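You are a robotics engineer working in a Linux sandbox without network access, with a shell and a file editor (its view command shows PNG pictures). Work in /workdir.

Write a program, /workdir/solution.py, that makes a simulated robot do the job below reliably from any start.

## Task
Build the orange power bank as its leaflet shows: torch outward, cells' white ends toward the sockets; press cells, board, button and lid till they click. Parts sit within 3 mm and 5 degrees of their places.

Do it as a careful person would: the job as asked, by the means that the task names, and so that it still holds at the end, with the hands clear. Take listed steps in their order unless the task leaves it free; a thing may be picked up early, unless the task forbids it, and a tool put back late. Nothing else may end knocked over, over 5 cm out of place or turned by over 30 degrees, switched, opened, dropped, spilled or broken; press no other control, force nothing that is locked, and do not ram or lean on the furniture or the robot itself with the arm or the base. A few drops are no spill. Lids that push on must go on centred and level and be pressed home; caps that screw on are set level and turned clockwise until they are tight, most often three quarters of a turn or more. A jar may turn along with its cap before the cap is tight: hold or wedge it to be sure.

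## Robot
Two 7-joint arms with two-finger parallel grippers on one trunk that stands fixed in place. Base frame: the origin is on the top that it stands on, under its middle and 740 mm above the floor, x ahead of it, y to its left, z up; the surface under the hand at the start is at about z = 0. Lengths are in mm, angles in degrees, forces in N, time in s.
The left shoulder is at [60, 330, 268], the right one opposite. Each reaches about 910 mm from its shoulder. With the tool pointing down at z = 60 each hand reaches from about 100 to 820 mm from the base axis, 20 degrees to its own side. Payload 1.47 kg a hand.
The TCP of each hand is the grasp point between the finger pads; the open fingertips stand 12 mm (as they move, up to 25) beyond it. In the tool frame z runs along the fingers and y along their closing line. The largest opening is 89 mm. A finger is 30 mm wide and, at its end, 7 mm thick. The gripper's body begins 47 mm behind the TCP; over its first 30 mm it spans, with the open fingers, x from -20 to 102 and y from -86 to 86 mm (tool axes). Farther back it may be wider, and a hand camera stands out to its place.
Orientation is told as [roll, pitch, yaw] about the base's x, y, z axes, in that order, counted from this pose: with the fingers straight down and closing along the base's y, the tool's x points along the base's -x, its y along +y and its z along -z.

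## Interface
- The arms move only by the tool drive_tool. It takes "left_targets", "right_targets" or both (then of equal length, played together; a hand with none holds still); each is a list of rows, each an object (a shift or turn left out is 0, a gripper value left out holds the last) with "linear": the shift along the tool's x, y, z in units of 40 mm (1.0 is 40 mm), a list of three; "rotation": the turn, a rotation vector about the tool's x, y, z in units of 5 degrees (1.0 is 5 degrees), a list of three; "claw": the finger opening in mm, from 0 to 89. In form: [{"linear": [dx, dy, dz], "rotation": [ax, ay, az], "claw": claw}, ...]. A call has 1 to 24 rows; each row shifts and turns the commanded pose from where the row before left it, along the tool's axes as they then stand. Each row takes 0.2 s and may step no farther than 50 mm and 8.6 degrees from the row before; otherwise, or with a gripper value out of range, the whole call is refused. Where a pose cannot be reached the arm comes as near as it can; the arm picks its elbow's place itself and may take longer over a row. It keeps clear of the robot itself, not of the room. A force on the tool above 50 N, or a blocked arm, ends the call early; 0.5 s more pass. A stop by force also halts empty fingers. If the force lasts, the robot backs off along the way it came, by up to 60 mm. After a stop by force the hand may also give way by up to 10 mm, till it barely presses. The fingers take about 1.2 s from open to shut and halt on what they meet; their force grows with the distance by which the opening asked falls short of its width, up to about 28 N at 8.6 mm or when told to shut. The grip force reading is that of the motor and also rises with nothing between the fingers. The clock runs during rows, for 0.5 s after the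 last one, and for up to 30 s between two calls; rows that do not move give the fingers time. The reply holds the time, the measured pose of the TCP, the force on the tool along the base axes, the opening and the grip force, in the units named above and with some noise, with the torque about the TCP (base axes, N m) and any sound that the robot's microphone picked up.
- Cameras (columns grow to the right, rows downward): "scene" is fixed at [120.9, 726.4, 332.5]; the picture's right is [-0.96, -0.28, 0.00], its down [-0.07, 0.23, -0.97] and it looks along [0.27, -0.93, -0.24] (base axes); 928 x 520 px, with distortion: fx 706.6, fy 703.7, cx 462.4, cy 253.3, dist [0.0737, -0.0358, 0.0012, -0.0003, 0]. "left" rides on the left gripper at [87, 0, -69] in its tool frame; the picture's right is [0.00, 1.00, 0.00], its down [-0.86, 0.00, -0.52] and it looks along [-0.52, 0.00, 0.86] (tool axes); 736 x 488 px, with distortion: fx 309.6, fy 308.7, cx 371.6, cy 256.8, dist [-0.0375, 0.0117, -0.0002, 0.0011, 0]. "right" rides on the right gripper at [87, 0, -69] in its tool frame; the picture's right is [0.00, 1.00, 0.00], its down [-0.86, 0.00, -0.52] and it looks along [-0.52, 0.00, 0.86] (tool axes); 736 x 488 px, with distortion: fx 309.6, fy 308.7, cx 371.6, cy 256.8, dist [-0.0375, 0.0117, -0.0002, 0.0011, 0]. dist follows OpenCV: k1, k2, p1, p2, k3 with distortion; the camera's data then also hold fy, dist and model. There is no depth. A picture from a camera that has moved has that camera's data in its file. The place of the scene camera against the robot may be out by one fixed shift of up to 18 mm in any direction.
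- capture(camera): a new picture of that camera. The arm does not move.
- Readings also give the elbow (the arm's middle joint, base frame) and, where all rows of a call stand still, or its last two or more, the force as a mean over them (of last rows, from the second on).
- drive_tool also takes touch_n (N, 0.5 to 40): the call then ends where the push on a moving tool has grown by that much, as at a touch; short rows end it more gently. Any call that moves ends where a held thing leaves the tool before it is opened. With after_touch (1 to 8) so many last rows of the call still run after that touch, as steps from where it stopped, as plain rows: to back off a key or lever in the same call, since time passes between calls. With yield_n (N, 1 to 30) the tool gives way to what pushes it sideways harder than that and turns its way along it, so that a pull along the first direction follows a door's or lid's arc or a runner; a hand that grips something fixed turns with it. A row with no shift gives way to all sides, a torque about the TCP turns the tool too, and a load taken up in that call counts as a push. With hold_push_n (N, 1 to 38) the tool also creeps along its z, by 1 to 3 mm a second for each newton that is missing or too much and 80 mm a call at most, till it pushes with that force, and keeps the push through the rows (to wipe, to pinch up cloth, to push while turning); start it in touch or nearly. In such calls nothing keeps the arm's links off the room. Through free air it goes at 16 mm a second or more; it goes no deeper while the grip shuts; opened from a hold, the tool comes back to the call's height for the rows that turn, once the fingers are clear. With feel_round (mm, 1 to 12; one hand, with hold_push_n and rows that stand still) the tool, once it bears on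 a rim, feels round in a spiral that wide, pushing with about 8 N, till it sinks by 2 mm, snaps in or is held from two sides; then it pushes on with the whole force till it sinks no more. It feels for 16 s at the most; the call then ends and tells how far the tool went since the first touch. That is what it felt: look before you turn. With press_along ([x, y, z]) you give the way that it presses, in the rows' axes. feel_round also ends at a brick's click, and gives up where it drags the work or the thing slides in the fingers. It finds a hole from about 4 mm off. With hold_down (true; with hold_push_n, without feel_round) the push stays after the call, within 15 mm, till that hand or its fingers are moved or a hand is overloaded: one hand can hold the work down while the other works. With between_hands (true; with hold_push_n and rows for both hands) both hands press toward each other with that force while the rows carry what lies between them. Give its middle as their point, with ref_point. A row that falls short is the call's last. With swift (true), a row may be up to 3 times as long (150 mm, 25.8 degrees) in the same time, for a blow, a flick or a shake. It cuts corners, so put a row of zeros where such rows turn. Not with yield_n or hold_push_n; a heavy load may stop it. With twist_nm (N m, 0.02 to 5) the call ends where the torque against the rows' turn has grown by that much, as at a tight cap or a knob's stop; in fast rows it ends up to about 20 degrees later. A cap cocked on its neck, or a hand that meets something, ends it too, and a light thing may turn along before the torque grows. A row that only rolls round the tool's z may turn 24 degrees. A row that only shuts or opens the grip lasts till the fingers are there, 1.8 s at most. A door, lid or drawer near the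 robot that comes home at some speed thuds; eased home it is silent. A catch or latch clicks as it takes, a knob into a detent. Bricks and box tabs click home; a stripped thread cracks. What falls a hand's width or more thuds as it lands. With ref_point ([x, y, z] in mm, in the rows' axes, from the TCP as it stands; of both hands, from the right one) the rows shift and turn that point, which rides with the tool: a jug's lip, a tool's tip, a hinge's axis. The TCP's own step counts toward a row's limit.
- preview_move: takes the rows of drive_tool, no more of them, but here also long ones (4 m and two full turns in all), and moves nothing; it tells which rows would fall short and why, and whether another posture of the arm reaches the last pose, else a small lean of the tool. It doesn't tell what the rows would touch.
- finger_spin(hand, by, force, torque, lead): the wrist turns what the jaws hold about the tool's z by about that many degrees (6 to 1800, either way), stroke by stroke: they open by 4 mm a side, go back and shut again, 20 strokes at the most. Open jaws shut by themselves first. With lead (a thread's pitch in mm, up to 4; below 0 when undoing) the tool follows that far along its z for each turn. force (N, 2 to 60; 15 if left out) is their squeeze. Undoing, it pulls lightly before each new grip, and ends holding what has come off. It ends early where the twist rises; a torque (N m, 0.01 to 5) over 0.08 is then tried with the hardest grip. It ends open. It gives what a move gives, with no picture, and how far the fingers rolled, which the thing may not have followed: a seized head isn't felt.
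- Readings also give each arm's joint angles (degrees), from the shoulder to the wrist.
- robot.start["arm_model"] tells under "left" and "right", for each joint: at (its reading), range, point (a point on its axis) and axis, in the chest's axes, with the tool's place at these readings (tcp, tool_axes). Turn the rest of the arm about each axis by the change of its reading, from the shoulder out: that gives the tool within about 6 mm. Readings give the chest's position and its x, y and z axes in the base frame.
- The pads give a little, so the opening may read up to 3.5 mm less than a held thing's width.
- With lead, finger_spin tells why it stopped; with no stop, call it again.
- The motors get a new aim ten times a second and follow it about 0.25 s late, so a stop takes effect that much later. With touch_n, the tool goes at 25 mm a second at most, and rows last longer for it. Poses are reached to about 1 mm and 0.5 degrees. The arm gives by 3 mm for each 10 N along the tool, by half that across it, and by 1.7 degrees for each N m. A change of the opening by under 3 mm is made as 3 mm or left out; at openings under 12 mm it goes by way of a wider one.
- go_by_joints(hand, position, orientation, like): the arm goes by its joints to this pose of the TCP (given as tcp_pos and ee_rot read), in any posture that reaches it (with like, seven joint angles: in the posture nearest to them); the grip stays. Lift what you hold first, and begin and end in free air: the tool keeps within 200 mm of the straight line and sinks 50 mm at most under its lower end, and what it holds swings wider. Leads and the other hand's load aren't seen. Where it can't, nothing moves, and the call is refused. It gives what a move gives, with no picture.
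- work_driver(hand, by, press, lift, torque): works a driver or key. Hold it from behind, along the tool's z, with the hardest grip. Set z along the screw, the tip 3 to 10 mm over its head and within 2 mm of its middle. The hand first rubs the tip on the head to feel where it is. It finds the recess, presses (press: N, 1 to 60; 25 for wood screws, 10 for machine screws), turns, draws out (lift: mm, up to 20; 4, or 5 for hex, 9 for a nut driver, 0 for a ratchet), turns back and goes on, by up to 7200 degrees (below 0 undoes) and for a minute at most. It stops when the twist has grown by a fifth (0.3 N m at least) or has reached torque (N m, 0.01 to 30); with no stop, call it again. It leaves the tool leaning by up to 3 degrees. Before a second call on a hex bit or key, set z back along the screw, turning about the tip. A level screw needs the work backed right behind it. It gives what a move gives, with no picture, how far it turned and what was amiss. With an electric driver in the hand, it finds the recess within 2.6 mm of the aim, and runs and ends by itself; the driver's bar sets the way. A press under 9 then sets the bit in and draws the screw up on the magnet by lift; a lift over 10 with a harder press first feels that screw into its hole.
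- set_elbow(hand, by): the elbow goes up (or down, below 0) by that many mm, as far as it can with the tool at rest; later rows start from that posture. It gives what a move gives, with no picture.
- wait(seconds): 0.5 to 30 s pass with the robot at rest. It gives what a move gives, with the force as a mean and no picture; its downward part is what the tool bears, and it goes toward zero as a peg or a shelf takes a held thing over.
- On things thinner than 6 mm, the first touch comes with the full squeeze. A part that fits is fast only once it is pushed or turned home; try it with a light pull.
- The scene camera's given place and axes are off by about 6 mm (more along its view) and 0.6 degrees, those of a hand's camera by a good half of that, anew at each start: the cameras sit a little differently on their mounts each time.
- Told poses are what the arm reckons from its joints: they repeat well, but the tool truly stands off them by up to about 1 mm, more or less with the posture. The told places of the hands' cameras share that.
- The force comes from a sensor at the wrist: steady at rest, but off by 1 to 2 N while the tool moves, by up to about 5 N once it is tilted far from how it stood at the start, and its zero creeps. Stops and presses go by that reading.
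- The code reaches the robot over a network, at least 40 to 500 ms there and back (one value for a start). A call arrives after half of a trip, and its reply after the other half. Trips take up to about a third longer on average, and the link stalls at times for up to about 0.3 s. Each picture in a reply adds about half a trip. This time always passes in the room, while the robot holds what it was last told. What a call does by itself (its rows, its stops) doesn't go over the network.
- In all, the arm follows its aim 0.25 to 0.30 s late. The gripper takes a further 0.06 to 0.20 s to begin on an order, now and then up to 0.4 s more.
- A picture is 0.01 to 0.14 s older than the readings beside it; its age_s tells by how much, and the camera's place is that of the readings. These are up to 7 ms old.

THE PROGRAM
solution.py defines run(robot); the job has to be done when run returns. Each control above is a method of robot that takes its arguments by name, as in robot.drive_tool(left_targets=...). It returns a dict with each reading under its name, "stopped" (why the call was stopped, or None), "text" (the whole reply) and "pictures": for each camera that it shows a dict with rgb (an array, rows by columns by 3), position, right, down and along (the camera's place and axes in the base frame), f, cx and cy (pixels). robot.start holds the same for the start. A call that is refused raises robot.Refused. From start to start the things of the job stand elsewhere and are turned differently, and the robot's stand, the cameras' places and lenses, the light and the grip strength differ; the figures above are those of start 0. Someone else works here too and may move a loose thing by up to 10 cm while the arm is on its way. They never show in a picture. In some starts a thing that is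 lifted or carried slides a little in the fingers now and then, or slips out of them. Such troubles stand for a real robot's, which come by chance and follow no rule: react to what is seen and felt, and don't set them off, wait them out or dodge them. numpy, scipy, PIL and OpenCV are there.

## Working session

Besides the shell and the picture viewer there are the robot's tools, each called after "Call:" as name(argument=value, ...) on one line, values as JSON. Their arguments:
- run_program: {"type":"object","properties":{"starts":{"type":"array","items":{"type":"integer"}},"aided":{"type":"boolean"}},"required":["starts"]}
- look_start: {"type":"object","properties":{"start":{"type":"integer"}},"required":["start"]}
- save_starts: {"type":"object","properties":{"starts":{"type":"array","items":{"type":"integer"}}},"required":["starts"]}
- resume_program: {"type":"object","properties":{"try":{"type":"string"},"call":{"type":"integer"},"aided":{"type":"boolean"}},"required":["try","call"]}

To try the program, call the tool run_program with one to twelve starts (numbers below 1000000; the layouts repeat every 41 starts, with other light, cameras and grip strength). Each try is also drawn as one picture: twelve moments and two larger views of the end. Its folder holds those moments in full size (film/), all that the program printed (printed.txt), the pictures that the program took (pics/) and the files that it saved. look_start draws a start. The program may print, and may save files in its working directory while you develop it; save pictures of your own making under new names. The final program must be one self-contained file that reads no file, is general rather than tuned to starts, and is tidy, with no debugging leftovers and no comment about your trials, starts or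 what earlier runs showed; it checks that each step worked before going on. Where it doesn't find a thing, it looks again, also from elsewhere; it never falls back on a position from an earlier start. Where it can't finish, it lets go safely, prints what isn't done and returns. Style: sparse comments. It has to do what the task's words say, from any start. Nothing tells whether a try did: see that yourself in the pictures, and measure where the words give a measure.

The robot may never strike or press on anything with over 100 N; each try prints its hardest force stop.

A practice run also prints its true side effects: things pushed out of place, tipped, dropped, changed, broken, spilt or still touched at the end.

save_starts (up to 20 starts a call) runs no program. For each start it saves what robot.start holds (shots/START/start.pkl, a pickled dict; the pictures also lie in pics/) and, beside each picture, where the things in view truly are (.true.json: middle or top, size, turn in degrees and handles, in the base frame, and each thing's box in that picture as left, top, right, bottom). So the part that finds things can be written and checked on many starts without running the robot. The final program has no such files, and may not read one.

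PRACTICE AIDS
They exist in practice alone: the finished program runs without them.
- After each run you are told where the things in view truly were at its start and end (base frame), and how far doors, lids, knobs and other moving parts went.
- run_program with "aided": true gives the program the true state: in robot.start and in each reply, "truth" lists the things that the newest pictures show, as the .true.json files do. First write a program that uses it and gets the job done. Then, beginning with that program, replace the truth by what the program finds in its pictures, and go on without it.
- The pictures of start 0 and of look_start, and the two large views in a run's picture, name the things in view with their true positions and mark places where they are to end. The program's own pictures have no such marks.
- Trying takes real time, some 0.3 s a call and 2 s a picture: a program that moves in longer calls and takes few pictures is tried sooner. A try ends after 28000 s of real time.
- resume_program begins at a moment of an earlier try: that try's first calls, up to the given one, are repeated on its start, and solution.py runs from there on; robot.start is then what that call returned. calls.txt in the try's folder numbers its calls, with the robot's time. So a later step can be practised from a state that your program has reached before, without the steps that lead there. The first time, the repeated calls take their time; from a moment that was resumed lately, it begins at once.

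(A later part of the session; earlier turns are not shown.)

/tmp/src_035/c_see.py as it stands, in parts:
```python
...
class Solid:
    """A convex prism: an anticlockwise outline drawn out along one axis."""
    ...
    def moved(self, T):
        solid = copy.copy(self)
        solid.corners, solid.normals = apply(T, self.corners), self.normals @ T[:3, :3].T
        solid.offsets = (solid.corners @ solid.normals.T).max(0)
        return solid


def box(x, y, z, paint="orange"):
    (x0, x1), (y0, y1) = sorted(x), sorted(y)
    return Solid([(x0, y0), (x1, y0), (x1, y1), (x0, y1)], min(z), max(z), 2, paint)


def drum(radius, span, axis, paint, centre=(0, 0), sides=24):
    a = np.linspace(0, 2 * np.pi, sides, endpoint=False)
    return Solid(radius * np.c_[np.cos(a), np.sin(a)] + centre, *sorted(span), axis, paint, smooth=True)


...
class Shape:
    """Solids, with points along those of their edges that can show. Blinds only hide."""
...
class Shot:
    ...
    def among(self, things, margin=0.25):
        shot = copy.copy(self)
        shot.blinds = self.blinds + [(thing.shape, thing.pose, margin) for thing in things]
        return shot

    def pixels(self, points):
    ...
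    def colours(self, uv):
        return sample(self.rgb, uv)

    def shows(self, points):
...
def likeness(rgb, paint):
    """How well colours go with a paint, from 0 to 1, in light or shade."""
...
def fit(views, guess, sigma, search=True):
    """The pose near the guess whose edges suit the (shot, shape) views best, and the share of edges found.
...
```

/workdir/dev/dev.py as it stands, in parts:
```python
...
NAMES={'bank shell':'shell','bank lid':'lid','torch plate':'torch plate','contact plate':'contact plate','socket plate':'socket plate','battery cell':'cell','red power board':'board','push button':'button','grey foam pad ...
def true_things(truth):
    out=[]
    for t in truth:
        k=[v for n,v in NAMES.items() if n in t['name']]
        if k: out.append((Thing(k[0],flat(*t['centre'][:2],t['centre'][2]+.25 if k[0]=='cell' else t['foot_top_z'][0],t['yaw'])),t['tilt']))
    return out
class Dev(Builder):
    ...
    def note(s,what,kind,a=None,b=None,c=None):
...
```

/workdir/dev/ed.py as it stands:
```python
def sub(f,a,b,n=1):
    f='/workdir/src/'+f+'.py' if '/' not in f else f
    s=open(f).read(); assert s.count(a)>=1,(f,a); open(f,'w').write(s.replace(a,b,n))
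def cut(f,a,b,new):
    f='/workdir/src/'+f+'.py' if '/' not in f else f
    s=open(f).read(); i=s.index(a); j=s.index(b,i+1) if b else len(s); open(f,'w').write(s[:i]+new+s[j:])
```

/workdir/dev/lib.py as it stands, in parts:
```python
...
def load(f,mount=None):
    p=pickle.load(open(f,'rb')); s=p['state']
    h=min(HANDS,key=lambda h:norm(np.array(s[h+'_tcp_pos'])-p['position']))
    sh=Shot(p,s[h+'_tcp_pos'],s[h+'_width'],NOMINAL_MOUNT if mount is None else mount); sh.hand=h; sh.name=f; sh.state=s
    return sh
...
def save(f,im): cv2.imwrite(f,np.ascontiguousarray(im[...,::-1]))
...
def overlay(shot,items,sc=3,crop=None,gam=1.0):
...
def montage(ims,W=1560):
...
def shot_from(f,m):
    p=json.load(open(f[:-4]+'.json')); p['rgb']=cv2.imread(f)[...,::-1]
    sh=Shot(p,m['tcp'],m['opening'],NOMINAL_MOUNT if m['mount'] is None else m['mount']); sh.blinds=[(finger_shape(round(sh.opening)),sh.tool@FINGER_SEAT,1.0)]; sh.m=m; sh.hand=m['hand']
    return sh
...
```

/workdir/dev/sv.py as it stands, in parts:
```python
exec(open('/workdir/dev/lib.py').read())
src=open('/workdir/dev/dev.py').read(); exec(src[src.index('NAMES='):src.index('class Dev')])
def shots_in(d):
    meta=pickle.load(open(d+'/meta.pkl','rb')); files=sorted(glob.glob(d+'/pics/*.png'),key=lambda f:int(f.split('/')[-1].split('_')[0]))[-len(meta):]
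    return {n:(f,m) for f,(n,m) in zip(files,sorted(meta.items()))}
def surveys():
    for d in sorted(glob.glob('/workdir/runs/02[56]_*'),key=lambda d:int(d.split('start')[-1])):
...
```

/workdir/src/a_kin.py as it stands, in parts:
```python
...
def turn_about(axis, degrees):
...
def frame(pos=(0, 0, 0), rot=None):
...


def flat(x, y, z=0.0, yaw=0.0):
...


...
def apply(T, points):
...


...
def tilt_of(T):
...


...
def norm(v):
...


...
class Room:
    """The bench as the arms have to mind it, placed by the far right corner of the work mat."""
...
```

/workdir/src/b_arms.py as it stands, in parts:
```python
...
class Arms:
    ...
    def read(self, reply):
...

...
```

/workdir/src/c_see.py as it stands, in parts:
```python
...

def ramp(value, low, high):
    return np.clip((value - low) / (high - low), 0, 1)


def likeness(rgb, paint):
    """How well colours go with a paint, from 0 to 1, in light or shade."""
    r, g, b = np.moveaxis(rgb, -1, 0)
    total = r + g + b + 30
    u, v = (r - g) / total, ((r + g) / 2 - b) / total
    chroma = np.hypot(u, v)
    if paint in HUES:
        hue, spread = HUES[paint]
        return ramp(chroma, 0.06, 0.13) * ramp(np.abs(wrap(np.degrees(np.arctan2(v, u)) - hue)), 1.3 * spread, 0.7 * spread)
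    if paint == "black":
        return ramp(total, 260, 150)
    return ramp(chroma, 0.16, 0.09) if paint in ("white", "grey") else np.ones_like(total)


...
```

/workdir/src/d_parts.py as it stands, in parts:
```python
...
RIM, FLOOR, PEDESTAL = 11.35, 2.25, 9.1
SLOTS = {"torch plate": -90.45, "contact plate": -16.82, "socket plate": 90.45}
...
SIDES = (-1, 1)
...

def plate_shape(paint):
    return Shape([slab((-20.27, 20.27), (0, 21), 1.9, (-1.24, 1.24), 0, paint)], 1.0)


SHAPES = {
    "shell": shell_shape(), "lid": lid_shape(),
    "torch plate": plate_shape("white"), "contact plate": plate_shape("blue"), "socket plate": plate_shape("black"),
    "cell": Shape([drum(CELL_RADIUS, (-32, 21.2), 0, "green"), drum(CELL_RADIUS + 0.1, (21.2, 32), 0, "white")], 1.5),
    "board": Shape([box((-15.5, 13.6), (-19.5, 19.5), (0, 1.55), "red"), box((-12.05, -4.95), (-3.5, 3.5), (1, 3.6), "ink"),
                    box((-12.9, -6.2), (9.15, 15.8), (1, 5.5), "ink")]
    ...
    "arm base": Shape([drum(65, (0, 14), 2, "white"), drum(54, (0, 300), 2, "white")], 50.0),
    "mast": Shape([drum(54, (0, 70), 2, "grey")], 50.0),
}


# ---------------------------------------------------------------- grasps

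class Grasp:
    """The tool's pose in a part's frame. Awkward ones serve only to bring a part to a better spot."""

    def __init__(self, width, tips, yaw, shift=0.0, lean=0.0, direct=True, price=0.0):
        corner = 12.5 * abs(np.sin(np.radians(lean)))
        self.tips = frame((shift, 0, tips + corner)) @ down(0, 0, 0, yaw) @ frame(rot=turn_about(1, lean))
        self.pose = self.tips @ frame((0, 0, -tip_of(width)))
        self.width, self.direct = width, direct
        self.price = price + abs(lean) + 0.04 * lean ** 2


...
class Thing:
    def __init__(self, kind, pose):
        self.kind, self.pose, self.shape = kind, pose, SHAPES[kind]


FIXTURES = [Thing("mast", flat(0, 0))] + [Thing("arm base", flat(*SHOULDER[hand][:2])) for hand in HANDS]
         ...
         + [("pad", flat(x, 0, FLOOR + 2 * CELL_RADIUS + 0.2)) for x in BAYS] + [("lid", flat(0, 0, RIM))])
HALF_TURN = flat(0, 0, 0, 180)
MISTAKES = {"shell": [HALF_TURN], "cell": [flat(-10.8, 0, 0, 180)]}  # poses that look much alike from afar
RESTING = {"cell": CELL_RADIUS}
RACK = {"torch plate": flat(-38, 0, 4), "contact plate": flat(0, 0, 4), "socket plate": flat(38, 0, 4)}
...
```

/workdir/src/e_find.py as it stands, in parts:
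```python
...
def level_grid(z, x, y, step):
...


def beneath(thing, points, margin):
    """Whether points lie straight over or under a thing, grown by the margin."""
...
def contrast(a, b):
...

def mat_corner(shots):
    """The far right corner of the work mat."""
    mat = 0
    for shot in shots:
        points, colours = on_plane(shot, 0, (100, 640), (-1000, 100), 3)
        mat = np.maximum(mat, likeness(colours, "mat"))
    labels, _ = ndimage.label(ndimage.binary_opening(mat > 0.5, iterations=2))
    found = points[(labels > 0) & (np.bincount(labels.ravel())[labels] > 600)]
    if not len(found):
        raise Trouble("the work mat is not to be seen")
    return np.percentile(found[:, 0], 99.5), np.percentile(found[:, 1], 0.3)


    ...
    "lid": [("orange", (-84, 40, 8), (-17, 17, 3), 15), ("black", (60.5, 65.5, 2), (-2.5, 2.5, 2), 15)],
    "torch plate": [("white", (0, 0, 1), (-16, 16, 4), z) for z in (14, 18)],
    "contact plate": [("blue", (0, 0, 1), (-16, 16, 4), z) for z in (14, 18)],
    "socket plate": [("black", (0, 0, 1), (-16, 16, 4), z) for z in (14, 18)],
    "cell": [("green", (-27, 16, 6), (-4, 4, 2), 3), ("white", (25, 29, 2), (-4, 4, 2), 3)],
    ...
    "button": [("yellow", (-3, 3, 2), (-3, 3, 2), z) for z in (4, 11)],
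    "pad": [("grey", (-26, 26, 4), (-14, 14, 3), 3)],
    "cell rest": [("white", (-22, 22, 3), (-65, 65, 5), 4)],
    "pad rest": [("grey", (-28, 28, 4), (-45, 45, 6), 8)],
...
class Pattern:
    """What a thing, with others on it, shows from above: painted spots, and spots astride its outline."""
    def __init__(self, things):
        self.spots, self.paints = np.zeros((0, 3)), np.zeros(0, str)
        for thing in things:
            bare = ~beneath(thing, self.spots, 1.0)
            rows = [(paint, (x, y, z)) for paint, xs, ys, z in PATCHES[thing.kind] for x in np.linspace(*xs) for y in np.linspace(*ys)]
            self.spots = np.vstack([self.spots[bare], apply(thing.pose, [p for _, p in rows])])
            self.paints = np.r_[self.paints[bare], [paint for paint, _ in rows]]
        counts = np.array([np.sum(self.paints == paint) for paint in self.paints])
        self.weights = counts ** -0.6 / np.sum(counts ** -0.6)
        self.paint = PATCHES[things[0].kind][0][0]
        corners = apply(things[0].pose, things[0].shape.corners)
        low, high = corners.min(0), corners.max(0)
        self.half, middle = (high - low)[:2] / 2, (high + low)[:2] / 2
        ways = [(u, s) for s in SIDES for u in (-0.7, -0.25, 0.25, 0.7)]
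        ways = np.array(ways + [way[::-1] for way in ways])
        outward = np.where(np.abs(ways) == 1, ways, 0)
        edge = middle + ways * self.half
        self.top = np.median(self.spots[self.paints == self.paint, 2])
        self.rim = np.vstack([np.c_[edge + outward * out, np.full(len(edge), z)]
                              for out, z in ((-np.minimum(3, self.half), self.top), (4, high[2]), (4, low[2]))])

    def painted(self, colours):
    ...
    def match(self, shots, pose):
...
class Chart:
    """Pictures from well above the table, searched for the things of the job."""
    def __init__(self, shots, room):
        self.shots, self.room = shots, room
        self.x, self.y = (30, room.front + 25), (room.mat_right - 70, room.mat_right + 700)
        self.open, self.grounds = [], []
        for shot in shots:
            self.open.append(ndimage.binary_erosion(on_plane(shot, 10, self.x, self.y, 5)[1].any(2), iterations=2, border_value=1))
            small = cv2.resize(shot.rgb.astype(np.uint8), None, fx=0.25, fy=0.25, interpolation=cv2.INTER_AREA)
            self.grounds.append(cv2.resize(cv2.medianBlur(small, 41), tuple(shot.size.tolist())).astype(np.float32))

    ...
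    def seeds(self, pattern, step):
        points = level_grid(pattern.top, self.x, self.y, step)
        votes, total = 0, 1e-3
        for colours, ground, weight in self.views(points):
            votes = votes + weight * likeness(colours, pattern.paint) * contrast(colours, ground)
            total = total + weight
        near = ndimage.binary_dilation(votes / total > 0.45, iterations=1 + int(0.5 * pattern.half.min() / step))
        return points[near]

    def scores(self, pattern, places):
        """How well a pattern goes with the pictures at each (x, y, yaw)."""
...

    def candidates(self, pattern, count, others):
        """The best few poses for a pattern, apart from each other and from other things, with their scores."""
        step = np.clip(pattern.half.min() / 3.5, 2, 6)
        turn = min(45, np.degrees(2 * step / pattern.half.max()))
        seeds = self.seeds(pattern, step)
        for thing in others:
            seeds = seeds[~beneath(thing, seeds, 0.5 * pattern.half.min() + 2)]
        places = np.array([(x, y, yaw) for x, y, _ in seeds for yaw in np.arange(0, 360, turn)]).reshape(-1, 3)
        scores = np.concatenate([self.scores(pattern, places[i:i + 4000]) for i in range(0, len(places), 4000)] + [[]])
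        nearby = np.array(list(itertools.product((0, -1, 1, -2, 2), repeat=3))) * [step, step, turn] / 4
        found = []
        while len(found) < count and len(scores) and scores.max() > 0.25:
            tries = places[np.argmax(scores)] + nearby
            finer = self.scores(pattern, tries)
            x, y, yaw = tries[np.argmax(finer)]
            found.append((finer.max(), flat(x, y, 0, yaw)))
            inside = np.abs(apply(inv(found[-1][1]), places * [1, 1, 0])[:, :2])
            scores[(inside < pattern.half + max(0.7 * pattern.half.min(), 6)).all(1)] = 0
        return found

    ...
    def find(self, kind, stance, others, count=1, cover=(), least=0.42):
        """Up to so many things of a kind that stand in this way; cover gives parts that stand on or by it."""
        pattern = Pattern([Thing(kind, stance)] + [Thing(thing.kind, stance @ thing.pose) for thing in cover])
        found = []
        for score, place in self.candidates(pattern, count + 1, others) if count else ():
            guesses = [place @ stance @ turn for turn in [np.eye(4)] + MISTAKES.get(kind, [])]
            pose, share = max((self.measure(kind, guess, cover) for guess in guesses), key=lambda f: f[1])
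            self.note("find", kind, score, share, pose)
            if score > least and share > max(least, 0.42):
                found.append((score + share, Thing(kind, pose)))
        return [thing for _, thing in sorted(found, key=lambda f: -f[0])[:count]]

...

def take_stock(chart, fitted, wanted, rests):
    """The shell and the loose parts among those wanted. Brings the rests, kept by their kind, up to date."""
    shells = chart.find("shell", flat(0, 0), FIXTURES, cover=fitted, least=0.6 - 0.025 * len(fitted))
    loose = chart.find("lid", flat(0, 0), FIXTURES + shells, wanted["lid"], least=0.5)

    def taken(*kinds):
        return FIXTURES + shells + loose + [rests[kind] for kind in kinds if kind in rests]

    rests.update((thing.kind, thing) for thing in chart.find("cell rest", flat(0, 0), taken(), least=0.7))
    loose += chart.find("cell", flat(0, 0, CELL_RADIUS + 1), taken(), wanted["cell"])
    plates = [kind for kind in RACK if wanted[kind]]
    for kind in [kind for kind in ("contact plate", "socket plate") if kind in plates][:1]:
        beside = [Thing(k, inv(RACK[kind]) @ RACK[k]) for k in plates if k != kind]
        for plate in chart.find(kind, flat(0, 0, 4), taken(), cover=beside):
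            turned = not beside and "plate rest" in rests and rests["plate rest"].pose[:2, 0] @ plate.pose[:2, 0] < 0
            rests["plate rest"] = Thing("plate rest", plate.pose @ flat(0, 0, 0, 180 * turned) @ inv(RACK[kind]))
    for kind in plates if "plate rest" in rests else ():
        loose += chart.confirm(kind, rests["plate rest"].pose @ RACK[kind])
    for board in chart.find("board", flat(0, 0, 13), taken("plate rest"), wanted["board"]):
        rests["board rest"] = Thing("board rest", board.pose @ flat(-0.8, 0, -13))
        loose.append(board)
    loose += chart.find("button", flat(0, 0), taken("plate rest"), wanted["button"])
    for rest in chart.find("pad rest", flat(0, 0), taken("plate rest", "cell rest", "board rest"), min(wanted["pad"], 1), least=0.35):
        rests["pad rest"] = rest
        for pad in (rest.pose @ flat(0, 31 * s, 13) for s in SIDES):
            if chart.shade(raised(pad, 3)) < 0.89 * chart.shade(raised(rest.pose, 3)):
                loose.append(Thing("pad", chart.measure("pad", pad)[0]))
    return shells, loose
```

View /workdir/pics/t.png

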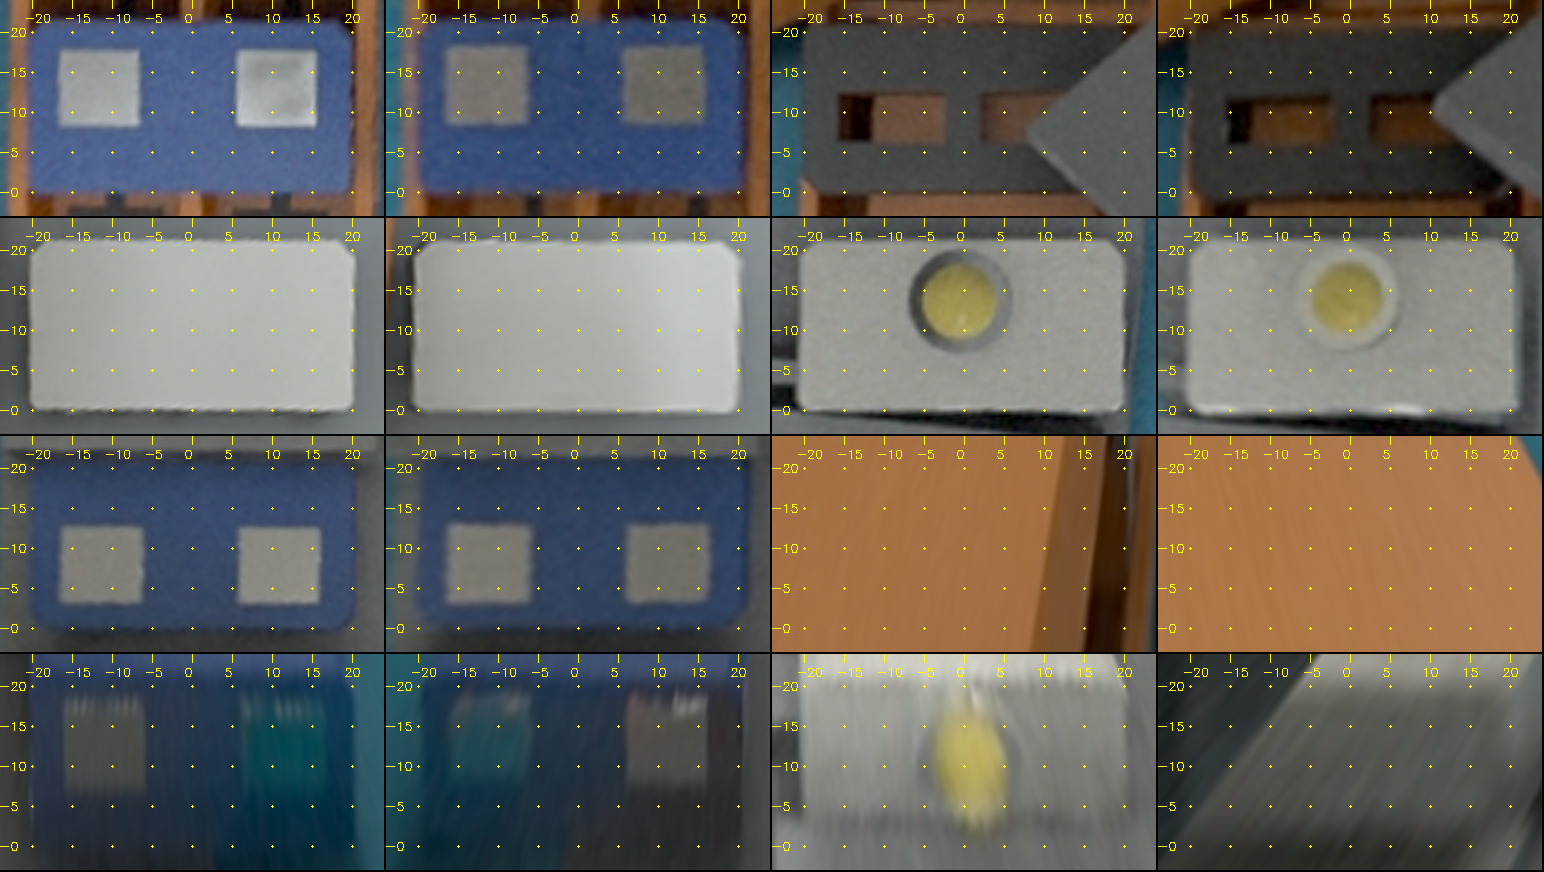

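```bash
cd /workdir && cp -r src /tmp/src_040 && python3 - <<'E'
exec(open('/workdir/dev/ed.py').read())
cut('d_parts','def plate_shape','SHAPES = {','''def plate_shape(paint):
    return Shape([Solid([(-20.27, 0), (20.27, 0), (20.27, 19.1), (18.37, 21), (-18.37, 21), (-20.27, 19.1)], -1.24, 1.24, 0, paint)], 1.0)


''')
sub('d_parts','''    "mast": Shape([drum(54, (0, 70), 2, "grey")], 50.0),
}
''','''    "mast": Shape([drum(54, (0, 70), 2, "grey")], 50.0),
}

# A part that has fallen over is a kind of its own, with z up and the part's top toward x.
HALF_TURN = flat(0, 0, 0, 180)
PLATE_LAID = frame((-10.5, 0, 1.24), turn_about(1, 90))
Fallen = collections.namedtuple("Fallen", "part laid marks")
FALLEN = {
    "lying torch plate": Fallen("torch plate", PLATE_LAID, [drum(6.3, (2, 2.6), 2, "ink", (3, 0)), drum(4.6, (2, 2.9), 2, "yellow", (3, 0))]),
    "prone torch plate": Fallen("torch plate", PLATE_LAID @ HALF_TURN, []),
    "lying contact plate": Fallen("contact plate", PLATE_LAID, [box((-2.3, 7.6), (s * 6.1, s * 16.1), (2, 2.6), "ink") for s in SIDES]),
    "lying socket plate": Fallen("socket plate", PLATE_LAID, [box((-2, 4.2), (s * 2.2, s * 15.7), (2, 2.6), "ink") for s in SIDES]),
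    "lying button": Fallen("button", frame((-6.75, 0, 6.1), turn_about(1, 90)), []),
}
SHAPES.update((kind, Shape([solid.moved(f.laid) for solid in SHAPES[f.part].solids] + f.marks, 1.0)) for kind, f in FALLEN.items())
''')
sub('d_parts','''HALF_TURN = flat(0, 0, 0, 180)
MISTAKES''','MISTAKES')
sub('d_parts','''    def __init__(self, kind, pose):
        self.kind, self.pose, self.shape = kind, pose, SHAPES[kind]
''','''    """A stray thing may lean on others."""

    def __init__(self, kind, pose, stray=False):
        self.kind, self.pose, self.stray, self.shape = kind, pose, stray, SHAPES[kind]
        self.part = FALLEN[kind].part if kind in FALLEN else kind

    def play(self, shift, height, turn):
        """How far off the pose may be, along and about its own axes."""
        half = np.ptp(self.shape.corners, axis=0) / 2
        lean = np.minimum(3 * height, 100 * height / half[[1, 0]]) if self.stray else np.full(2, 0.02)
        spin = {"button": (0, 0, 0), "lying button": (0, 1, 1), "cell": (0, 1, 1)}.get(self.kind, (1, 1, 1))
        return np.r_[shift, shift, height, np.maximum(np.r_[lean, turn] * spin, 0.02)]
''')
sub('e_find','''    "cell rest": [("white"''','''    "lying torch plate": [("white", (-7, 7, 3), (s * 9, s * 17, 2), 2.5) for s in SIDES] + [("yellow", (1.5, 4.5, 2), (-1.5, 1.5, 2), 2.5)],
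    "prone torch plate": [("white", (-7, 7, 3), (-17, 17, 7), 2.5)],
    "lying contact plate": [("blue", (-8, -5, 2), (-17, 17, 5), 2.5), ("blue", (-1, 7, 3), (-3, 3, 2), 2.5)],
    "lying socket plate": [("black", (x, x, 1), (-17, 17, 5), 2.5) for x in (-8, -5, 7.5)],
    "lying button": [("yellow", (-4, 4, 3), (-3, 3, 2), 8)],
    "cell rest": [("white"''')
sub('e_find','''        self.top = np.median(self.spots[self.paints == self.paint, 2])
''','''        self.top = np.median(self.spots[self.paints == self.paint, 2])
        self.hub_paint = self.paints[np.argmin(norm(self.spots[:, :2] - middle))]
        self.hub_top = np.median(self.spots[self.paints == self.hub_paint, 2])
''')
sub('e_find','level_grid(pattern.top, self.x','level_grid(pattern.hub_top, self.x')
sub('e_find','likeness(colours, pattern.paint) * contrast(colours, ground)','likeness(colours, pattern.hub_paint) * contrast(colours, ground)')
sub('e_find','''

def take_stock''','''
    def hunt(self, part, others, slots=()):
        """The best match for a part that may lie anyhow, also on other things, or stand in one of these slots."""
        guesses = [(1.0, Thing(part, pose @ flat(0, y))) for pose in slots for y in (-4, 4)]
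        for kind in [part] + [kind for kind in FALLEN if FALLEN[kind].part == part]:
            for z in (0,) if kind in SLOTS else (0, 6, 12, 20):
                stance = flat(0, 0, z + RESTING.get(kind, 0))
                found = self.candidates(Pattern([Thing(kind, stance)]), 2, others)
                guesses += [(score, Thing(kind, place @ stance, kind not in SLOTS)) for score, place in found]
        found = []
        for _, thing in sorted(guesses, key=lambda guess: -guess[0])[:8 + 2 * len(slots)]:
            views = [(shot, thing.shape) for shot in self.shots]
            pose, _ = fit(views, thing.pose, thing.play(3, 3 if thing.stray else 0.3, 4))
            thing.pose, share = fit(views, pose, thing.play(1.5, 1.5 if thing.stray else 0.3, 2))
            found.append((share * Pattern([Thing(thing.kind, np.eye(4))]).match(self.shots, thing.pose), thing))
            self.note("hunt", thing.kind, _, found[-1][0], thing.pose, share)
        return sorted(found, key=lambda f: -f[0])


def take_stock''')
sub('e_find','''        for _, thing in sorted(guesses, key=lambda guess: -guess[0])[:8 + 2 * len(slots)]:''','''        for score, thing in sorted(guesses, key=lambda guess: -guess[0])[:8 + 2 * len(slots)]:''')
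sub('e_find','self.note("hunt", thing.kind, _,','self.note("hunt", thing.kind, score,')
E
cat > dev/h2.py <<'E'
exec(open('/workdir/dev/sv.py').read()); exec(open('/workdir/src/e_find.py').read())
import re
def mess():
    for run in ['040_start%d'%s for s in (0,1,2,6,7,9,54)]+['038_start8','038_start10']:
        S=shots_in('/workdir/runs/'+run); log=open('/workdir/runs/%s/log.txt'%run).read()
        n0=int(re.search(r'#(\d+) (MESS|again the .* slipped)',log)[1]); ns=[n for n in S if n>n0 and S[n][1]['opening']<5][:7 if run[2]=='0' else 3]
        shots=[shot_from(*S[n]) for n in ns]; T={}
        for s in shots:
            for t in s.m['truth']:
                k=[v for n,v in NAMES.items() if n in t['name']]
                if k: T[t['name'],round(t['centre'][0]/5),round(t['centre'][1]/5)]=(k[0],t)
        room=Room(pickle.load(open('/workdir/runs/%s/state0.pkl'%run,'rb'))[3]) if run[2]=='8' else Room(np.array(mat_corner([shot_from(*S[n]) for n in S if S[n][1]['opening']<5][:3]))-[5,0])
        if run[2]=='0': drops=[(m[1],np.array(eval(m[2]))) for m in re.finditer(r'^(\w+(?: plate)?) (?:pick|way).*-> (\[.*\])',open('/workdir/runs/%s/printed.txt'%run).read(),re.M)]
        else: k=re.search(r'again the (.*) slipped',log)[1]; drops=[(k,np.array(t['centre'])) for kk,t in T.values() if kk==k][:1]
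        yield run,shots,room,list(T.values()),drops
def centre(t): return apply(t.pose,(t.shape.corners.min(0)+t.shape.corners.max(0))/2)
if __name__=='__main__':
  for run,shots,room,T,drops in mess():
    if len(sys.argv)>2 and run.split('start')[1] not in sys.argv[2:]: continue
    C=Chart([x.among(FIXTURES) for x in shots],room); C.note=lambda *a:None
    things={k:true_things([t])[0][0] for k,t in T}
    for part,c in drops:
        if sys.argv[1] not in part+'-': continue
        t0=time.time(); tr=min([t for k,t in T if k==part],key=lambda t:norm(t['centre']-c))
        others=FIXTURES+[true_things([t])[0][0] for k,t in T if k==part and t is not tr and norm(t['centre']-c)>15]
        slots=[]
        if part in SLOTS:
            R=things['plate rest'].pose; slots=[R@RACK[part],things['shell'].pose@flat(SLOTS[part],0,FLOOR)]
        F=C.hunt(part,others,slots); good=[(s,t) for s,t in F if norm(centre(t)-c)<5]; bad=[(s,t) for s,t in F if norm(centre(t)-c)>12]
        f=lambda L:'%.2f %s d%.1f tilt %.0f'%(L[0][0],L[0][1].kind[:7],norm(centre(L[0][1])-c),tilt_of(L[0][1].pose)) if L else '-'
        print(run[4:],part,'z',c[2],'tilt',tr['tilt'],'%.0fs'%(time.time()-t0),'OK ' if F and norm(centre(F[0][1])-c)<5 else 'BAD','| good',f(good),'| bad',f(bad),flush=True)
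E
(python3 dev/h2.py - 0 1 2 6 > /tmp/a.txt 2>&1 & python3 dev/h2.py - 7 9 54 8 10 > /tmp/b.txt 2>&1; wait); cat /tmp/a.txt /tmp/b.txt
```

```text
start0 torch plate z 15.0 tilt 0 97s OK  | good 0.84 torch p d0.9 tilt 0 | bad 0.54 prone t d80.2 tilt 21
start0 contact plate z 9.0 tilt 102 2s BAD | good - | bad 0.12 contact d14.1 tilt 0
start0 socket plate z 15.0 tilt 0 25s OK  | good 0.67 socket  d1.4 tilt 0 | bad 0.48 socket  d231.2 tilt 0
start0 board z 12.0 tilt 23 2s BAD | good 0.24 board d3.2 tilt 5 | bad 0.25 board d14.0 tilt 10
start0 button z 6.0 tilt 90 3s OK  | good 0.78 lying b d1.0 tilt 3 | bad 0.07 lying b d178.0 tilt 16
start0 pad z 9.0 tilt 13 18s OK  | good 0.94 pad d1.5 tilt 14 | bad 0.69 pad d191.6 tilt 9
start1 torch plate z 15.0 tilt 0 92s OK  | good 0.82 torch p d1.2 tilt 0 | bad 0.55 prone t d112.1 tilt 9
start1 contact plate z 9.0 tilt 105 5s OK  | good 0.77 lying c d0.7 tilt 12 | bad 0.00 contact d194.3 tilt 0
start1 socket plate z 12.0 tilt 90 28s OK  | good 0.53 lying s d0.5 tilt 4 | bad 0.38 lying s d109.2 tilt 3
start1 board z 4.0 tilt 0 2s OK  | good 0.82 board d0.6 tilt 0 | bad 0.29 board d15.6 tilt 19
start1 button z 7.0 tilt 180 1s BAD | good - | bad -
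start1 pad z 13.0 tilt 19 18s BAD | good - | bad 0.66 pad d158.5 tilt 5
start1 lid z 13.0 tilt 16 15s OK  | good 0.91 lid d0.9 tilt 16 | bad 0.66 lid d115.0 tilt 5
start2 torch plate z 1.0 tilt 90 86s OK  | good 0.97 prone t d0.9 tilt 1 | bad 0.48 prone t d224.7 tilt 6
start2 contact plate z 11.0 tilt 0 4s OK  | good 0.90 contact d0.5 tilt 0 | bad 0.40 lying c d12.8 tilt 5
start2 pad z 15.0 tilt 0 17s OK  | good 0.92 pad d1.4 tilt 1 | bad 0.68 pad d117.7 tilt 1
start2 lid z 7.0 tilt 0 14s OK  | good 0.89 lid d0.5 tilt 1 | bad 0.55 lid d513.6 tilt 1
start6 torch plate z 15.0 tilt 0 81s OK  | good 0.75 torch p d1.5 tilt 0 | bad 0.60 prone t d14.9 tilt 3
start6 contact plate z 5.0 tilt 90 3s OK  | good 0.63 lying c d0.6 tilt 1 | bad 0.41 lying c d17.6 tilt 7
start6 board z 11.0 tilt 17 2s OK  | good 0.79 board d1.3 tilt 17 | bad -
start6 button z 7.0 tilt 180 2s OK  | good 0.97 button d0.6 tilt 0 | bad 0.24 button d13.8 tilt 0
start6 pad z 9.0 tilt 24 13s OK  | good 0.92 pad d0.6 tilt 24 | bad 0.57 pad d40.3 tilt 5
start6 lid z 7.0 tilt 0 13s OK  | good 0.90 lid d0.9 tilt 2 | bad 0.60 lid d294.3 tilt 3
start7 torch plate z 15.0 tilt 5 88s BAD | good 0.00 torch p d4.8 tilt 0 | bad 0.78 prone t d390.1 tilt 18
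start7 contact plate z 11.0 tilt 0 2s OK  | good 0.43 contact d0.9 tilt 0 | bad 0.00 contact d165.6 tilt 0
start7 socket plate z 14.0 tilt 0 25s BAD | good 0.24 socket  d0.7 tilt 0 | bad 0.37 lying s d233.1 tilt 8
start7 board z 6.0 tilt 9 2s OK  | good 0.92 board d1.0 tilt 10 | bad -
start7 button z 6.0 tilt 90 3s OK  | good 0.55 lying b d4.4 tilt 13 | bad 0.24 lying b d12.0 tilt 3
start7 pad z 2.0 tilt 0 18s BAD | good - | bad 0.68 pad d152.4 tilt 2
start7 lid z 26.0 tilt 12 11s OK  | good 0.81 lid d1.0 tilt 12 | bad 0.36 lid d17.0 tilt 4
start9 torch plate z 15.0 tilt 0 88s OK  | good 0.79 torch p d1.3 tilt 0 | bad 0.70 prone t d82.7 tilt 26
start9 contact plate z 5.0 tilt 90 5s OK  | good 0.87 lying c d0.8 tilt 1 | bad 0.27 contact d13.9 tilt 0
start9 socket plate z 15.0 tilt 0 14s OK  | good 0.61 socket  d3.9 tilt 0 | bad 0.41 lying s d14.2 tilt 15
start9 board z 15.0 tilt 0 0s BAD | good - | bad -
start9 button z 6.0 tilt 90 2s OK  | good 0.87 lying b d1.4 tilt 1 | bad -
start9 pad z 15.0 tilt 0 17s OK  | good 0.84 pad d1.4 tilt 1 | bad 0.73 pad d192.8 tilt 3
start9 lid z 21.0 tilt 0 8s OK  | good 0.79 lid d0.9 tilt 0 | bad 0.02 lid d102.5 tilt 2
start54 torch plate z 9.0 tilt 108 94s OK  | good 0.78 prone t d1.9 tilt 3 | bad 0.56 prone t d72.4 tilt 22
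start54 contact plate z 13.0 tilt 90 4s OK  | good 0.91 lying c d0.7 tilt 1 | bad 0.00 contact d186.2 tilt 0
start54 socket plate z 15.0 tilt 0 19s BAD | good 0.57 socket  d1.1 tilt 0 | bad 0.50 lying s d75.5 tilt 19
start54 board z 6.0 tilt 9 2s OK  | good 0.85 board d1.8 tilt 11 | bad 0.30 board d18.5 tilt 11
start54 button z 17.0 tilt 0 3s OK  | good 0.73 button d1.5 tilt 0 | bad 0.16 button d12.3 tilt 0
start54 pad z 2.0 tilt 0 17s BAD | good - | bad 0.66 pad d59.7 tilt 9
start54 lid z 9.0 tilt 3 15s OK  | good 0.84 lid d0.7 tilt 6 | bad 0.38 lid d105.2 tilt 5
start8 socket plate z 1.0 tilt 90 14s OK  | good 0.67 lying s d2.0 tilt 5 | bad 0.58 lying s d389.4 tilt 18
start10 torch plate z 1.0 tilt 90 42s OK  | good 0.96 prone t d1.2 tilt 2 | bad 0.52 prone t d219.6 tilt 16
```

```bash
cd /workdir && cat > dev/h3.py <<'E'
exec(open('/workdir/dev/sv.py').read()); exec(open('/workdir/src/e_find.py').read())
R=collections.defaultdict(list)
for s,shots,room,T in surveys():
    row=collections.defaultdict(list)
    for sh in shots:
        mat=likeness(sh.rgb[::4,::4],'mat')>.8; ref=np.median(sh.rgb[::4,::4][mat].mean(1)); row['ref'].append(ref)
        for t in T:
            P={'pad':[(x,y,3) for x in(-20,0,20) for y in(-10,10)],'board rest':[(x,s*24,3) for x in(-20,20) for s in SIDES],'plate rest':[(s*19,y,4) for y in(-10,10) for s in SIDES],'cell rest':[(25*s,y,4) for s in SIDES for y in (-70,0,70)],'pad rest':[(x,0,3) for x in(-20,0,20)]}.get(t.kind)
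            if P:
                p=apply(t.pose,P)
                if sh.shows(p).all(): row[t.kind].append(np.median(sh.colours(sh.pixels(p)[None])[0].mean(1))/ref)
    print(s,' | '.join('%s %.2f-%.2f'%(k,min(v),max(v)) for k,v in sorted(row.items())))
E
python3 dev/h3.py; python3 - <<'E'
exec(open('/workdir/dev/h2.py').read().split("if __name__")[0])
for run,shots,room,T,drops in mess():
    for k,t in T:
        if (k in SLOTS and t['tilt']>60 and k!='contact plate') or (k=='pad' and t['centre'][2]<14):
            o=[]
            for sh in shots:
                mat=likeness(sh.rgb[::4,::4],'mat')>.8; ref=np.median(sh.rgb[::4,::4][mat].mean(1)); p=np.array([t['centre']])
                if sh.shows(p).all(): o.append(sh.colours(sh.pixels(p)[None])[0,0].mean()/ref)
            print(run,k,np.array(o))
E
```

```text
0 board rest 1.42-1.53 | cell rest 1.95-2.02 | pad 0.89-0.98 | pad rest 1.25-1.34 | plate rest 0.89-0.89 | ref 94.33-99.33
1 board rest 1.58-1.63 | cell rest 1.80-1.81 | pad 1.06-1.09 | pad rest 1.49-1.49 | plate rest 0.78-0.91 | ref 79.33-96.67
2 board rest 1.46-1.62 | cell rest 1.92-1.98 | pad 0.81-0.95 | pad rest 1.09-1.16 | plate rest 0.86-0.86 | ref 99.67-115.00
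3 board rest 1.38-1.65 | cell rest 1.88-2.10 | pad 0.95-1.00 | pad rest 1.36-1.36 | plate rest 0.94-0.97 | ref 77.67-96.00
5 board rest 1.55-1.67 | cell rest 2.00-2.00 | pad 0.78-0.80 | pad rest 1.02-1.02 | plate rest 0.75-1.20 | ref 80.67-100.67
6 board rest 1.43-1.55 | cell rest 2.11-2.15 | pad 0.95-1.03 | pad rest 1.30-1.40 | plate rest 0.89-0.89 | ref 78.00-93.67
7 board rest 1.44-1.57 | cell rest 2.09-2.15 | pad 0.85-0.94 | pad rest 1.13-1.19 | plate rest 0.91-0.91 | ref 87.00-96.67
8 board rest 1.54-1.79 | cell rest 1.87-1.87 | pad 0.95-1.02 | pad rest 1.31-1.38 | plate rest 0.89-0.91 | ref 71.33-86.00
9 board rest 1.36-1.65 | cell rest 1.81-2.17 | pad 0.89-0.90 | pad rest 1.11-1.32 | plate rest 0.89-1.05 | ref 89.67-95.00
10 board rest 1.43-1.54 | cell rest 2.08-2.13 | pad 0.90-0.97 | pad rest 1.16-1.28 | plate rest 0.81-0.93 | ref 78.00-84.00
45 board rest 1.35-1.58 | cell rest 2.10-2.10 | pad 0.87-1.08 | pad rest 1.16-1.49 | plate rest 0.95-1.10 | ref 82.00-95.33
52 board rest 1.47-1.48 | cell rest 1.86-2.16 | pad 0.85-0.96 | pad rest 1.15-1.18 | plate rest 0.91-1.21 | ref 87.00-96.00
53 board rest 1.29-1.50 | cell rest 1.84-1.87 | pad 0.78-0.98 | pad rest 1.04-1.23 | plate rest 0.74-1.13 | ref 93.00-98.33
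54 board rest 1.41-1.41 | cell rest 2.01-2.14 | pad 0.88-0.95 | pad rest 1.16-1.39 | plate rest 0.80-0.80 | ref 85.00-100.33
55 board rest 1.41-1.54 | cell rest 2.13-2.17 | pad 0.91-0.99 | pad rest 1.12-1.33 | plate rest 0.68-0.92 | ref 76.67-84.67
56 board rest 1.53-1.58 | cell rest 2.09-2.17 | pad 0.76-0.99 | pad rest 1.11-1.23 | plate rest 0.88-1.28 | ref 78.00-103.33
57 board rest 1.33-1.43 | cell rest 1.86-1.88 | pad 0.87-0.91 | pad rest 1.26-1.26 | plate rest 0.77-1.00 | ref 97.00-108.33
58 board rest 1.40-1.40 | cell rest 1.92-1.96 | pad 0.90-0.93 | pad rest 1.24-1.24 | plate rest 0.74-1.04 | ref 83.00-89.33
59 board rest 1.41-1.52 | cell rest 2.13-2.16 | pad 0.71-0.96 | pad rest 1.16-1.26 | plate rest 0.84-0.84 | ref 91.67-100.33
60 board rest 1.45-1.58 | cell rest 1.61-1.92 | pad 0.86-0.91 | pad rest 1.28-1.28 | plate rest 0.86-0.92 | ref 85.67-109.00
040_start0 pad [0.96 0.96 0.89 0.94 0.97]
040_start1 socket plate [0.35 0.42 0.75]
040_start1 pad [0.72 0.88 0.9  0.89 0.9 ]
040_start2 torch plate [2.14 1.59 1.66 2.02 2.05 2.59]
040_start6 pad [0.99 1.03 0.94 1.02 1.03 1.02]
040_start7 pad [0.99 0.75 1.   1.01]
040_start54 torch plate [1.52 1.34 1.18 1.65 1.55]
040_start54 pad [0.83 0.72 0.77 0.81]
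038_start8 socket plate [0.38 0.63]
038_start10 torch plate [1.66]
```

```bash
cd /workdir && python3 - <<'E'
exec(open('/workdir/dev/ed.py').read())
sub('c_see','''

def ramp(''','''
TONES = {"chalk": (85, 125, 900, 999), "foam": (45, 60, 100, 125), "soot": (-9, 0, 55, 75)}  # greys, where the mat shows 90


def ramp(''')
sub('c_see','''    return ramp(chroma, 0.16, 0.09) if paint in ("white", "grey") else np.ones_like(total)''','''    if paint in TONES:
        return ramp(chroma, 0.16, 0.09) * np.interp(rgb.mean(-1), TONES[paint], (0, 1, 1, 0))
    return ramp(chroma, 0.16, 0.09) if paint in ("white", "grey") else np.ones_like(total)''')
sub('e_find','"lying torch plate": [("white"','"lying torch plate": [("chalk"')
sub('e_find','"prone torch plate": [("white"','"prone torch plate": [("chalk"')
sub('e_find','"lying socket plate": [("black"','"lying socket plate": [("soot"')
sub('e_find','    "torch plate": [("white"','    "torch plate": [("chalk"')
sub('e_find','    "socket plate": [("black"','    "socket plate": [("soot"')
sub('e_find','"pad": [("grey"','"pad": [("foam"')
sub('e_find','''        self.shots, self.room = shots, room
''','''        self.shots, self.room = [evenly_lit(shot) for shot in shots], room
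''')
sub('e_find','''        for shot in shots:
            self.open.append''','''        for shot in self.shots:
            self.open.append''')
sub('e_find','small = cv2.resize(shot.rgb.astype(np.uint8)','small = cv2.resize(np.minimum(shot.rgb, 255).astype(np.uint8)')
sub('e_find','''def mat_corner''','''def evenly_lit(shot):
    """A copy of the picture, scaled by how bright the mat shows in it."""
    shot, colours = copy.copy(shot), shot.rgb[::4, ::4]
    mat = colours[likeness(colours, "mat") > 0.8]
    if len(mat) > 300:
        shot.rgb = shot.rgb * np.float32(90 / np.median(mat.mean(1)))
    return shot


def mat_corner''')
cut('e_find','    def candidates','        places = np.array([(x, y, yaw)','''    def candidates(self, pattern, count, others, supports=None):
        """The best few poses for a pattern, apart from each other and from other things, with their scores."""
        step = np.clip(pattern.half.min() / 3.5, 2, 6)
        turn = min(45, np.degrees(2 * step / pattern.half.max()))
        seeds = self.seeds(pattern, step)
        for thing in others:
            seeds = seeds[~beneath(thing, seeds, 0.5 * pattern.half.min() + 2)]
        if supports:
            seeds = seeds[np.any([beneath(thing, seeds, pattern.half.max()) for thing in supports], 0)]
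''')
cut('e_find','    def hunt','\n\ndef take_stock','''    def hunt(self, part, last, things, wrong, slots=()):
        """A part that may lie anyhow, also on other things, or stand in one of these slots; wrong are earlier misreadings."""
        guesses = [(1.0, Thing(part, pose @ flat(0, y))) for pose in slots for y in (-4, 4)]
        alike = FIXTURES + [thing for thing in things if thing.part == part]
        for kind in [part] + [kind for kind in FALLEN if FALLEN[kind].part == part]:
            for z in (0,) if kind in SLOTS else (0, 6, 12, 20):
                stance = flat(0, 0, z + RESTING.get(kind, 0))
                found = self.candidates(Pattern([Thing(kind, stance)]), 3, *((alike, things) if z else (FIXTURES + things,)))
                guesses += [(score, Thing(kind, place @ stance, kind not in SLOTS)) for score, place in found]
        found = []
        for score, thing in sorted(guesses, key=lambda guess: -guess[0])[:10 + 2 * len(slots)]:
            views = [(shot, thing.shape) for shot in self.shots]
            pose, _ = fit(views, thing.pose, thing.play(3, 3 if thing.stray else 0.3, 4))
            thing.pose, share = fit(views, pose, thing.play(1.5, 1.5 if thing.stray else 0.3, 2))
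            merit = share * Pattern([Thing(thing.kind, np.eye(4))]).match(self.shots, thing.pose)
            self.note("hunt", thing.kind, score, merit, thing.pose)
            if merit > 0.2 and all(norm((thing.pose - t.pose)[:2, 3]) > 8 for t in wrong if t.kind == thing.kind):
                found.append((merit - norm((thing.pose - last)[:2, 3]) / 2500, thing))
        return sorted(found, key=lambda f: -f[0])
''')
sub('dev/h2.py','''        others=FIXTURES+[true_things([t])[0][0] for k,t in T if k==part and t is not tr and norm(t['centre']-c)>15]''','''        others=[true_things([t])[0][0] for k,t in T if t is not tr and norm(t['centre']-c)>2 and t['tilt']<5]''')
sub('dev/h2.py','C.hunt(part,others,slots)','C.hunt(part,flat(*c[:2]+[40,-40]),others,[],slots)')
E
(python3 dev/h2.py - 0 1 2 6 > /tmp/a.txt 2>&1 & python3 dev/h2.py - 7 9 54 8 10 > /tmp/b.txt 2>&1; wait); cat /tmp/a.txt /tmp/b.txt | sed 's/ tilt / t/g; s/start//'
```

```text
0 torch plate z 15.0 t0 35s BAD | good 0.76 torch p d0.9 t0 | bad 0.79 prone t d211.9 t11
0 contact plate z 9.0 t102 3s BAD | good - | bad -
0 socket plate z 15.0 t0 13s OK  | good 0.64 socket  d1.4 t0 | bad -
0 board z 12.0 t23 3s BAD | good 0.21 board d3.2 t5 | bad 0.23 board d14.2 t11
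0 button z 6.0 t90 3s OK  | good 0.75 lying b d1.0 t3 | bad -
0 pad z 9.0 t13 10s OK  | good 0.92 pad d1.5 t14 | bad 0.45 pad d157.5 t22
1 torch plate z 15.0 t0 34s OK  | good 0.79 torch p d1.2 t0 | bad 0.75 prone t d190.8 t10
1 contact plate z 9.0 t105 3s OK  | good 0.74 lying c d0.7 t12 | bad -
1 socket plate z 12.0 t90 9s OK  | good 0.55 lying s d0.5 t5 | bad -
1 board z 4.0 t0 2s OK  | good 0.80 board d0.6 t1 | bad 0.27 board d15.4 t19
1 button z 7.0 t180 1s BAD | good - | bad -
1 pad z 13.0 t19 8s OK  | good 0.92 pad d0.6 t19 | bad 0.34 pad d215.0 t4
1 lid z 13.0 t16 16s OK  | good 0.89 lid d0.9 t16 | bad 0.48 lid d102.0 t5
2 torch plate z 1.0 t90 31s OK  | good 0.95 prone t d0.9 t1 | bad 0.42 prone t d182.3 t2
2 contact plate z 11.0 t0 3s OK  | good 0.88 contact d0.5 t0 | bad 0.37 lying c d12.8 t4
2 pad z 15.0 t0 7s OK  | good 0.89 pad d1.4 t1 | bad 0.60 pad d117.6 t1
2 lid z 7.0 t0 14s OK  | good 0.88 lid d0.5 t1 | bad 0.34 lid d513.6 t1
6 torch plate z 15.0 t0 32s OK  | good 0.69 torch p d1.5 t0 | bad 0.50 prone t d104.2 t6
6 contact plate z 5.0 t90 3s OK  | good 0.60 lying c d0.6 t1 | bad 0.39 lying c d17.6 t7
6 board z 11.0 t17 3s OK  | good 0.77 board d1.3 t17 | bad -
6 button z 7.0 t180 2s OK  | good 0.95 button d0.6 t0 | bad -
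6 pad z 9.0 t24 8s OK  | good 0.90 pad d0.6 t24 | bad 0.46 pad d225.7 t9
6 lid z 7.0 t0 12s OK  | good 0.88 lid d0.9 t2 | bad 0.48 lid d294.3 t2
7 torch plate z 15.0 t5 32s BAD | good - | bad 0.71 prone t d390.5 t5
7 contact plate z 11.0 t0 2s OK  | good 0.40 contact d0.9 t0 | bad -
7 socket plate z 14.0 t0 11s BAD | good - | bad -
7 board z 6.0 t9 2s OK  | good 0.90 board d1.0 t10 | bad -
7 button z 6.0 t90 2s OK  | good 0.83 lying b d1.1 t10 | bad -
7 pad z 2.0 t0 8s BAD | good - | bad 0.60 pad d152.6 t4
7 lid z 26.0 t12 9s OK  | good 0.79 lid d1.0 t12 | bad -
9 torch plate z 15.0 t0 30s OK  | good 0.54 torch p d1.2 t0 | bad 0.47 prone t d94.7 t6
9 contact plate z 5.0 t90 3s OK  | good 0.85 lying c d0.9 t1 | bad 0.25 contact d14.0 t0
9 socket plate z 15.0 t0 13s OK  | good 0.69 socket  d3.1 t0 | bad 0.15 socket  d179.4 t0
9 board z 15.0 t0 0s BAD | good - | bad -
9 button z 6.0 t90 1s OK  | good 0.84 lying b d1.4 t1 | bad -
9 pad z 15.0 t0 9s OK  | good 0.81 pad d1.4 t1 | bad 0.47 pad d192.6 t1
9 lid z 21.0 t0 8s OK  | good 0.76 lid d0.9 t0 | bad 0.16 lid d109.3 t1
54 torch plate z 9.0 t108 33s OK  | good 0.85 lying t d1.1 t18 | bad 0.77 prone t d162.4 t12
54 contact plate z 13.0 t90 4s OK  | good 0.89 lying c d0.7 t1 | bad -
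54 socket plate z 15.0 t0 13s OK  | good 0.55 socket  d1.1 t0 | bad 0.10 socket  d246.9 t0
54 board z 6.0 t9 2s OK  | good 0.82 board d1.8 t11 | bad 0.27 board d18.6 t11
54 button z 17.0 t0 3s OK  | good 0.71 button d1.5 t0 | bad -
54 pad z 2.0 t0 10s BAD | good 0.40 pad d1.8 t3 | bad 0.42 pad d195.2 t6
54 lid z 9.0 t3 14s OK  | good 0.83 lid d0.7 t6 | bad 0.33 lid d105.2 t5
8 socket plate z 1.0 t90 6s OK  | good 0.76 lying s d2.1 t5 | bad 0.27 socket  d12.7 t0
10 torch plate z 1.0 t90 18s OK  | good 0.94 prone t d1.2 t2 | bad 0.41 prone t d160.3 t12
```

```bash
cd /workdir && cat > dev/h4.py <<'E'
exec(open('/workdir/dev/h2.py').read().split("if __name__")[0])
want={'040_start0':'torch plate','040_start7':'pad','040_start54':'pad','040_start1':'torch plate'}; ims=[]
for run,shots,room,T,drops in mess():
    if run not in want: continue
    part=want[run]; c=dict(drops)[part]; C=Chart([x.among(FIXTURES) for x in shots],room); C.note=lambda *a:None
    tr=min([t for k,t in T if k==part],key=lambda t:norm(t['centre']-c)); others=[true_things([t])[0][0] for k,t in T if t is not tr and norm(t['centre']-c)>2 and t['tilt']<5]
    if part=='pad': th=true_things([tr])[0][0]
    else: th=[t for s,t in C.hunt(part,flat(*c[:2]),others,[]) if 'prone' in t.kind][0]
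    vis=sorted(shots,key=lambda s:norm(s.camera[:3,3]-th.pose[:3,3])+1e3*(not s.shows(th.pose[None,:3,3])[0]))[:4]
    for sh in vis:
        u,v=sh.pixels(th.pose[:3,3]).astype(int); u=np.clip(u,64,672); v=np.clip(v,48,440)
        ims.append(overlay(sh,[(th.shape,th.pose)],3,(u-64,v-48,u+64,v+48)) if sh is not vis[0] else cv2.resize(sh.rgb[v-48:v+48,u-64:u+64].astype('u1'),None,fx=3,fy=3))
save('pics/t.png',montage(ims))
E
python3 dev/h4.py
```

```text
(no output)
```

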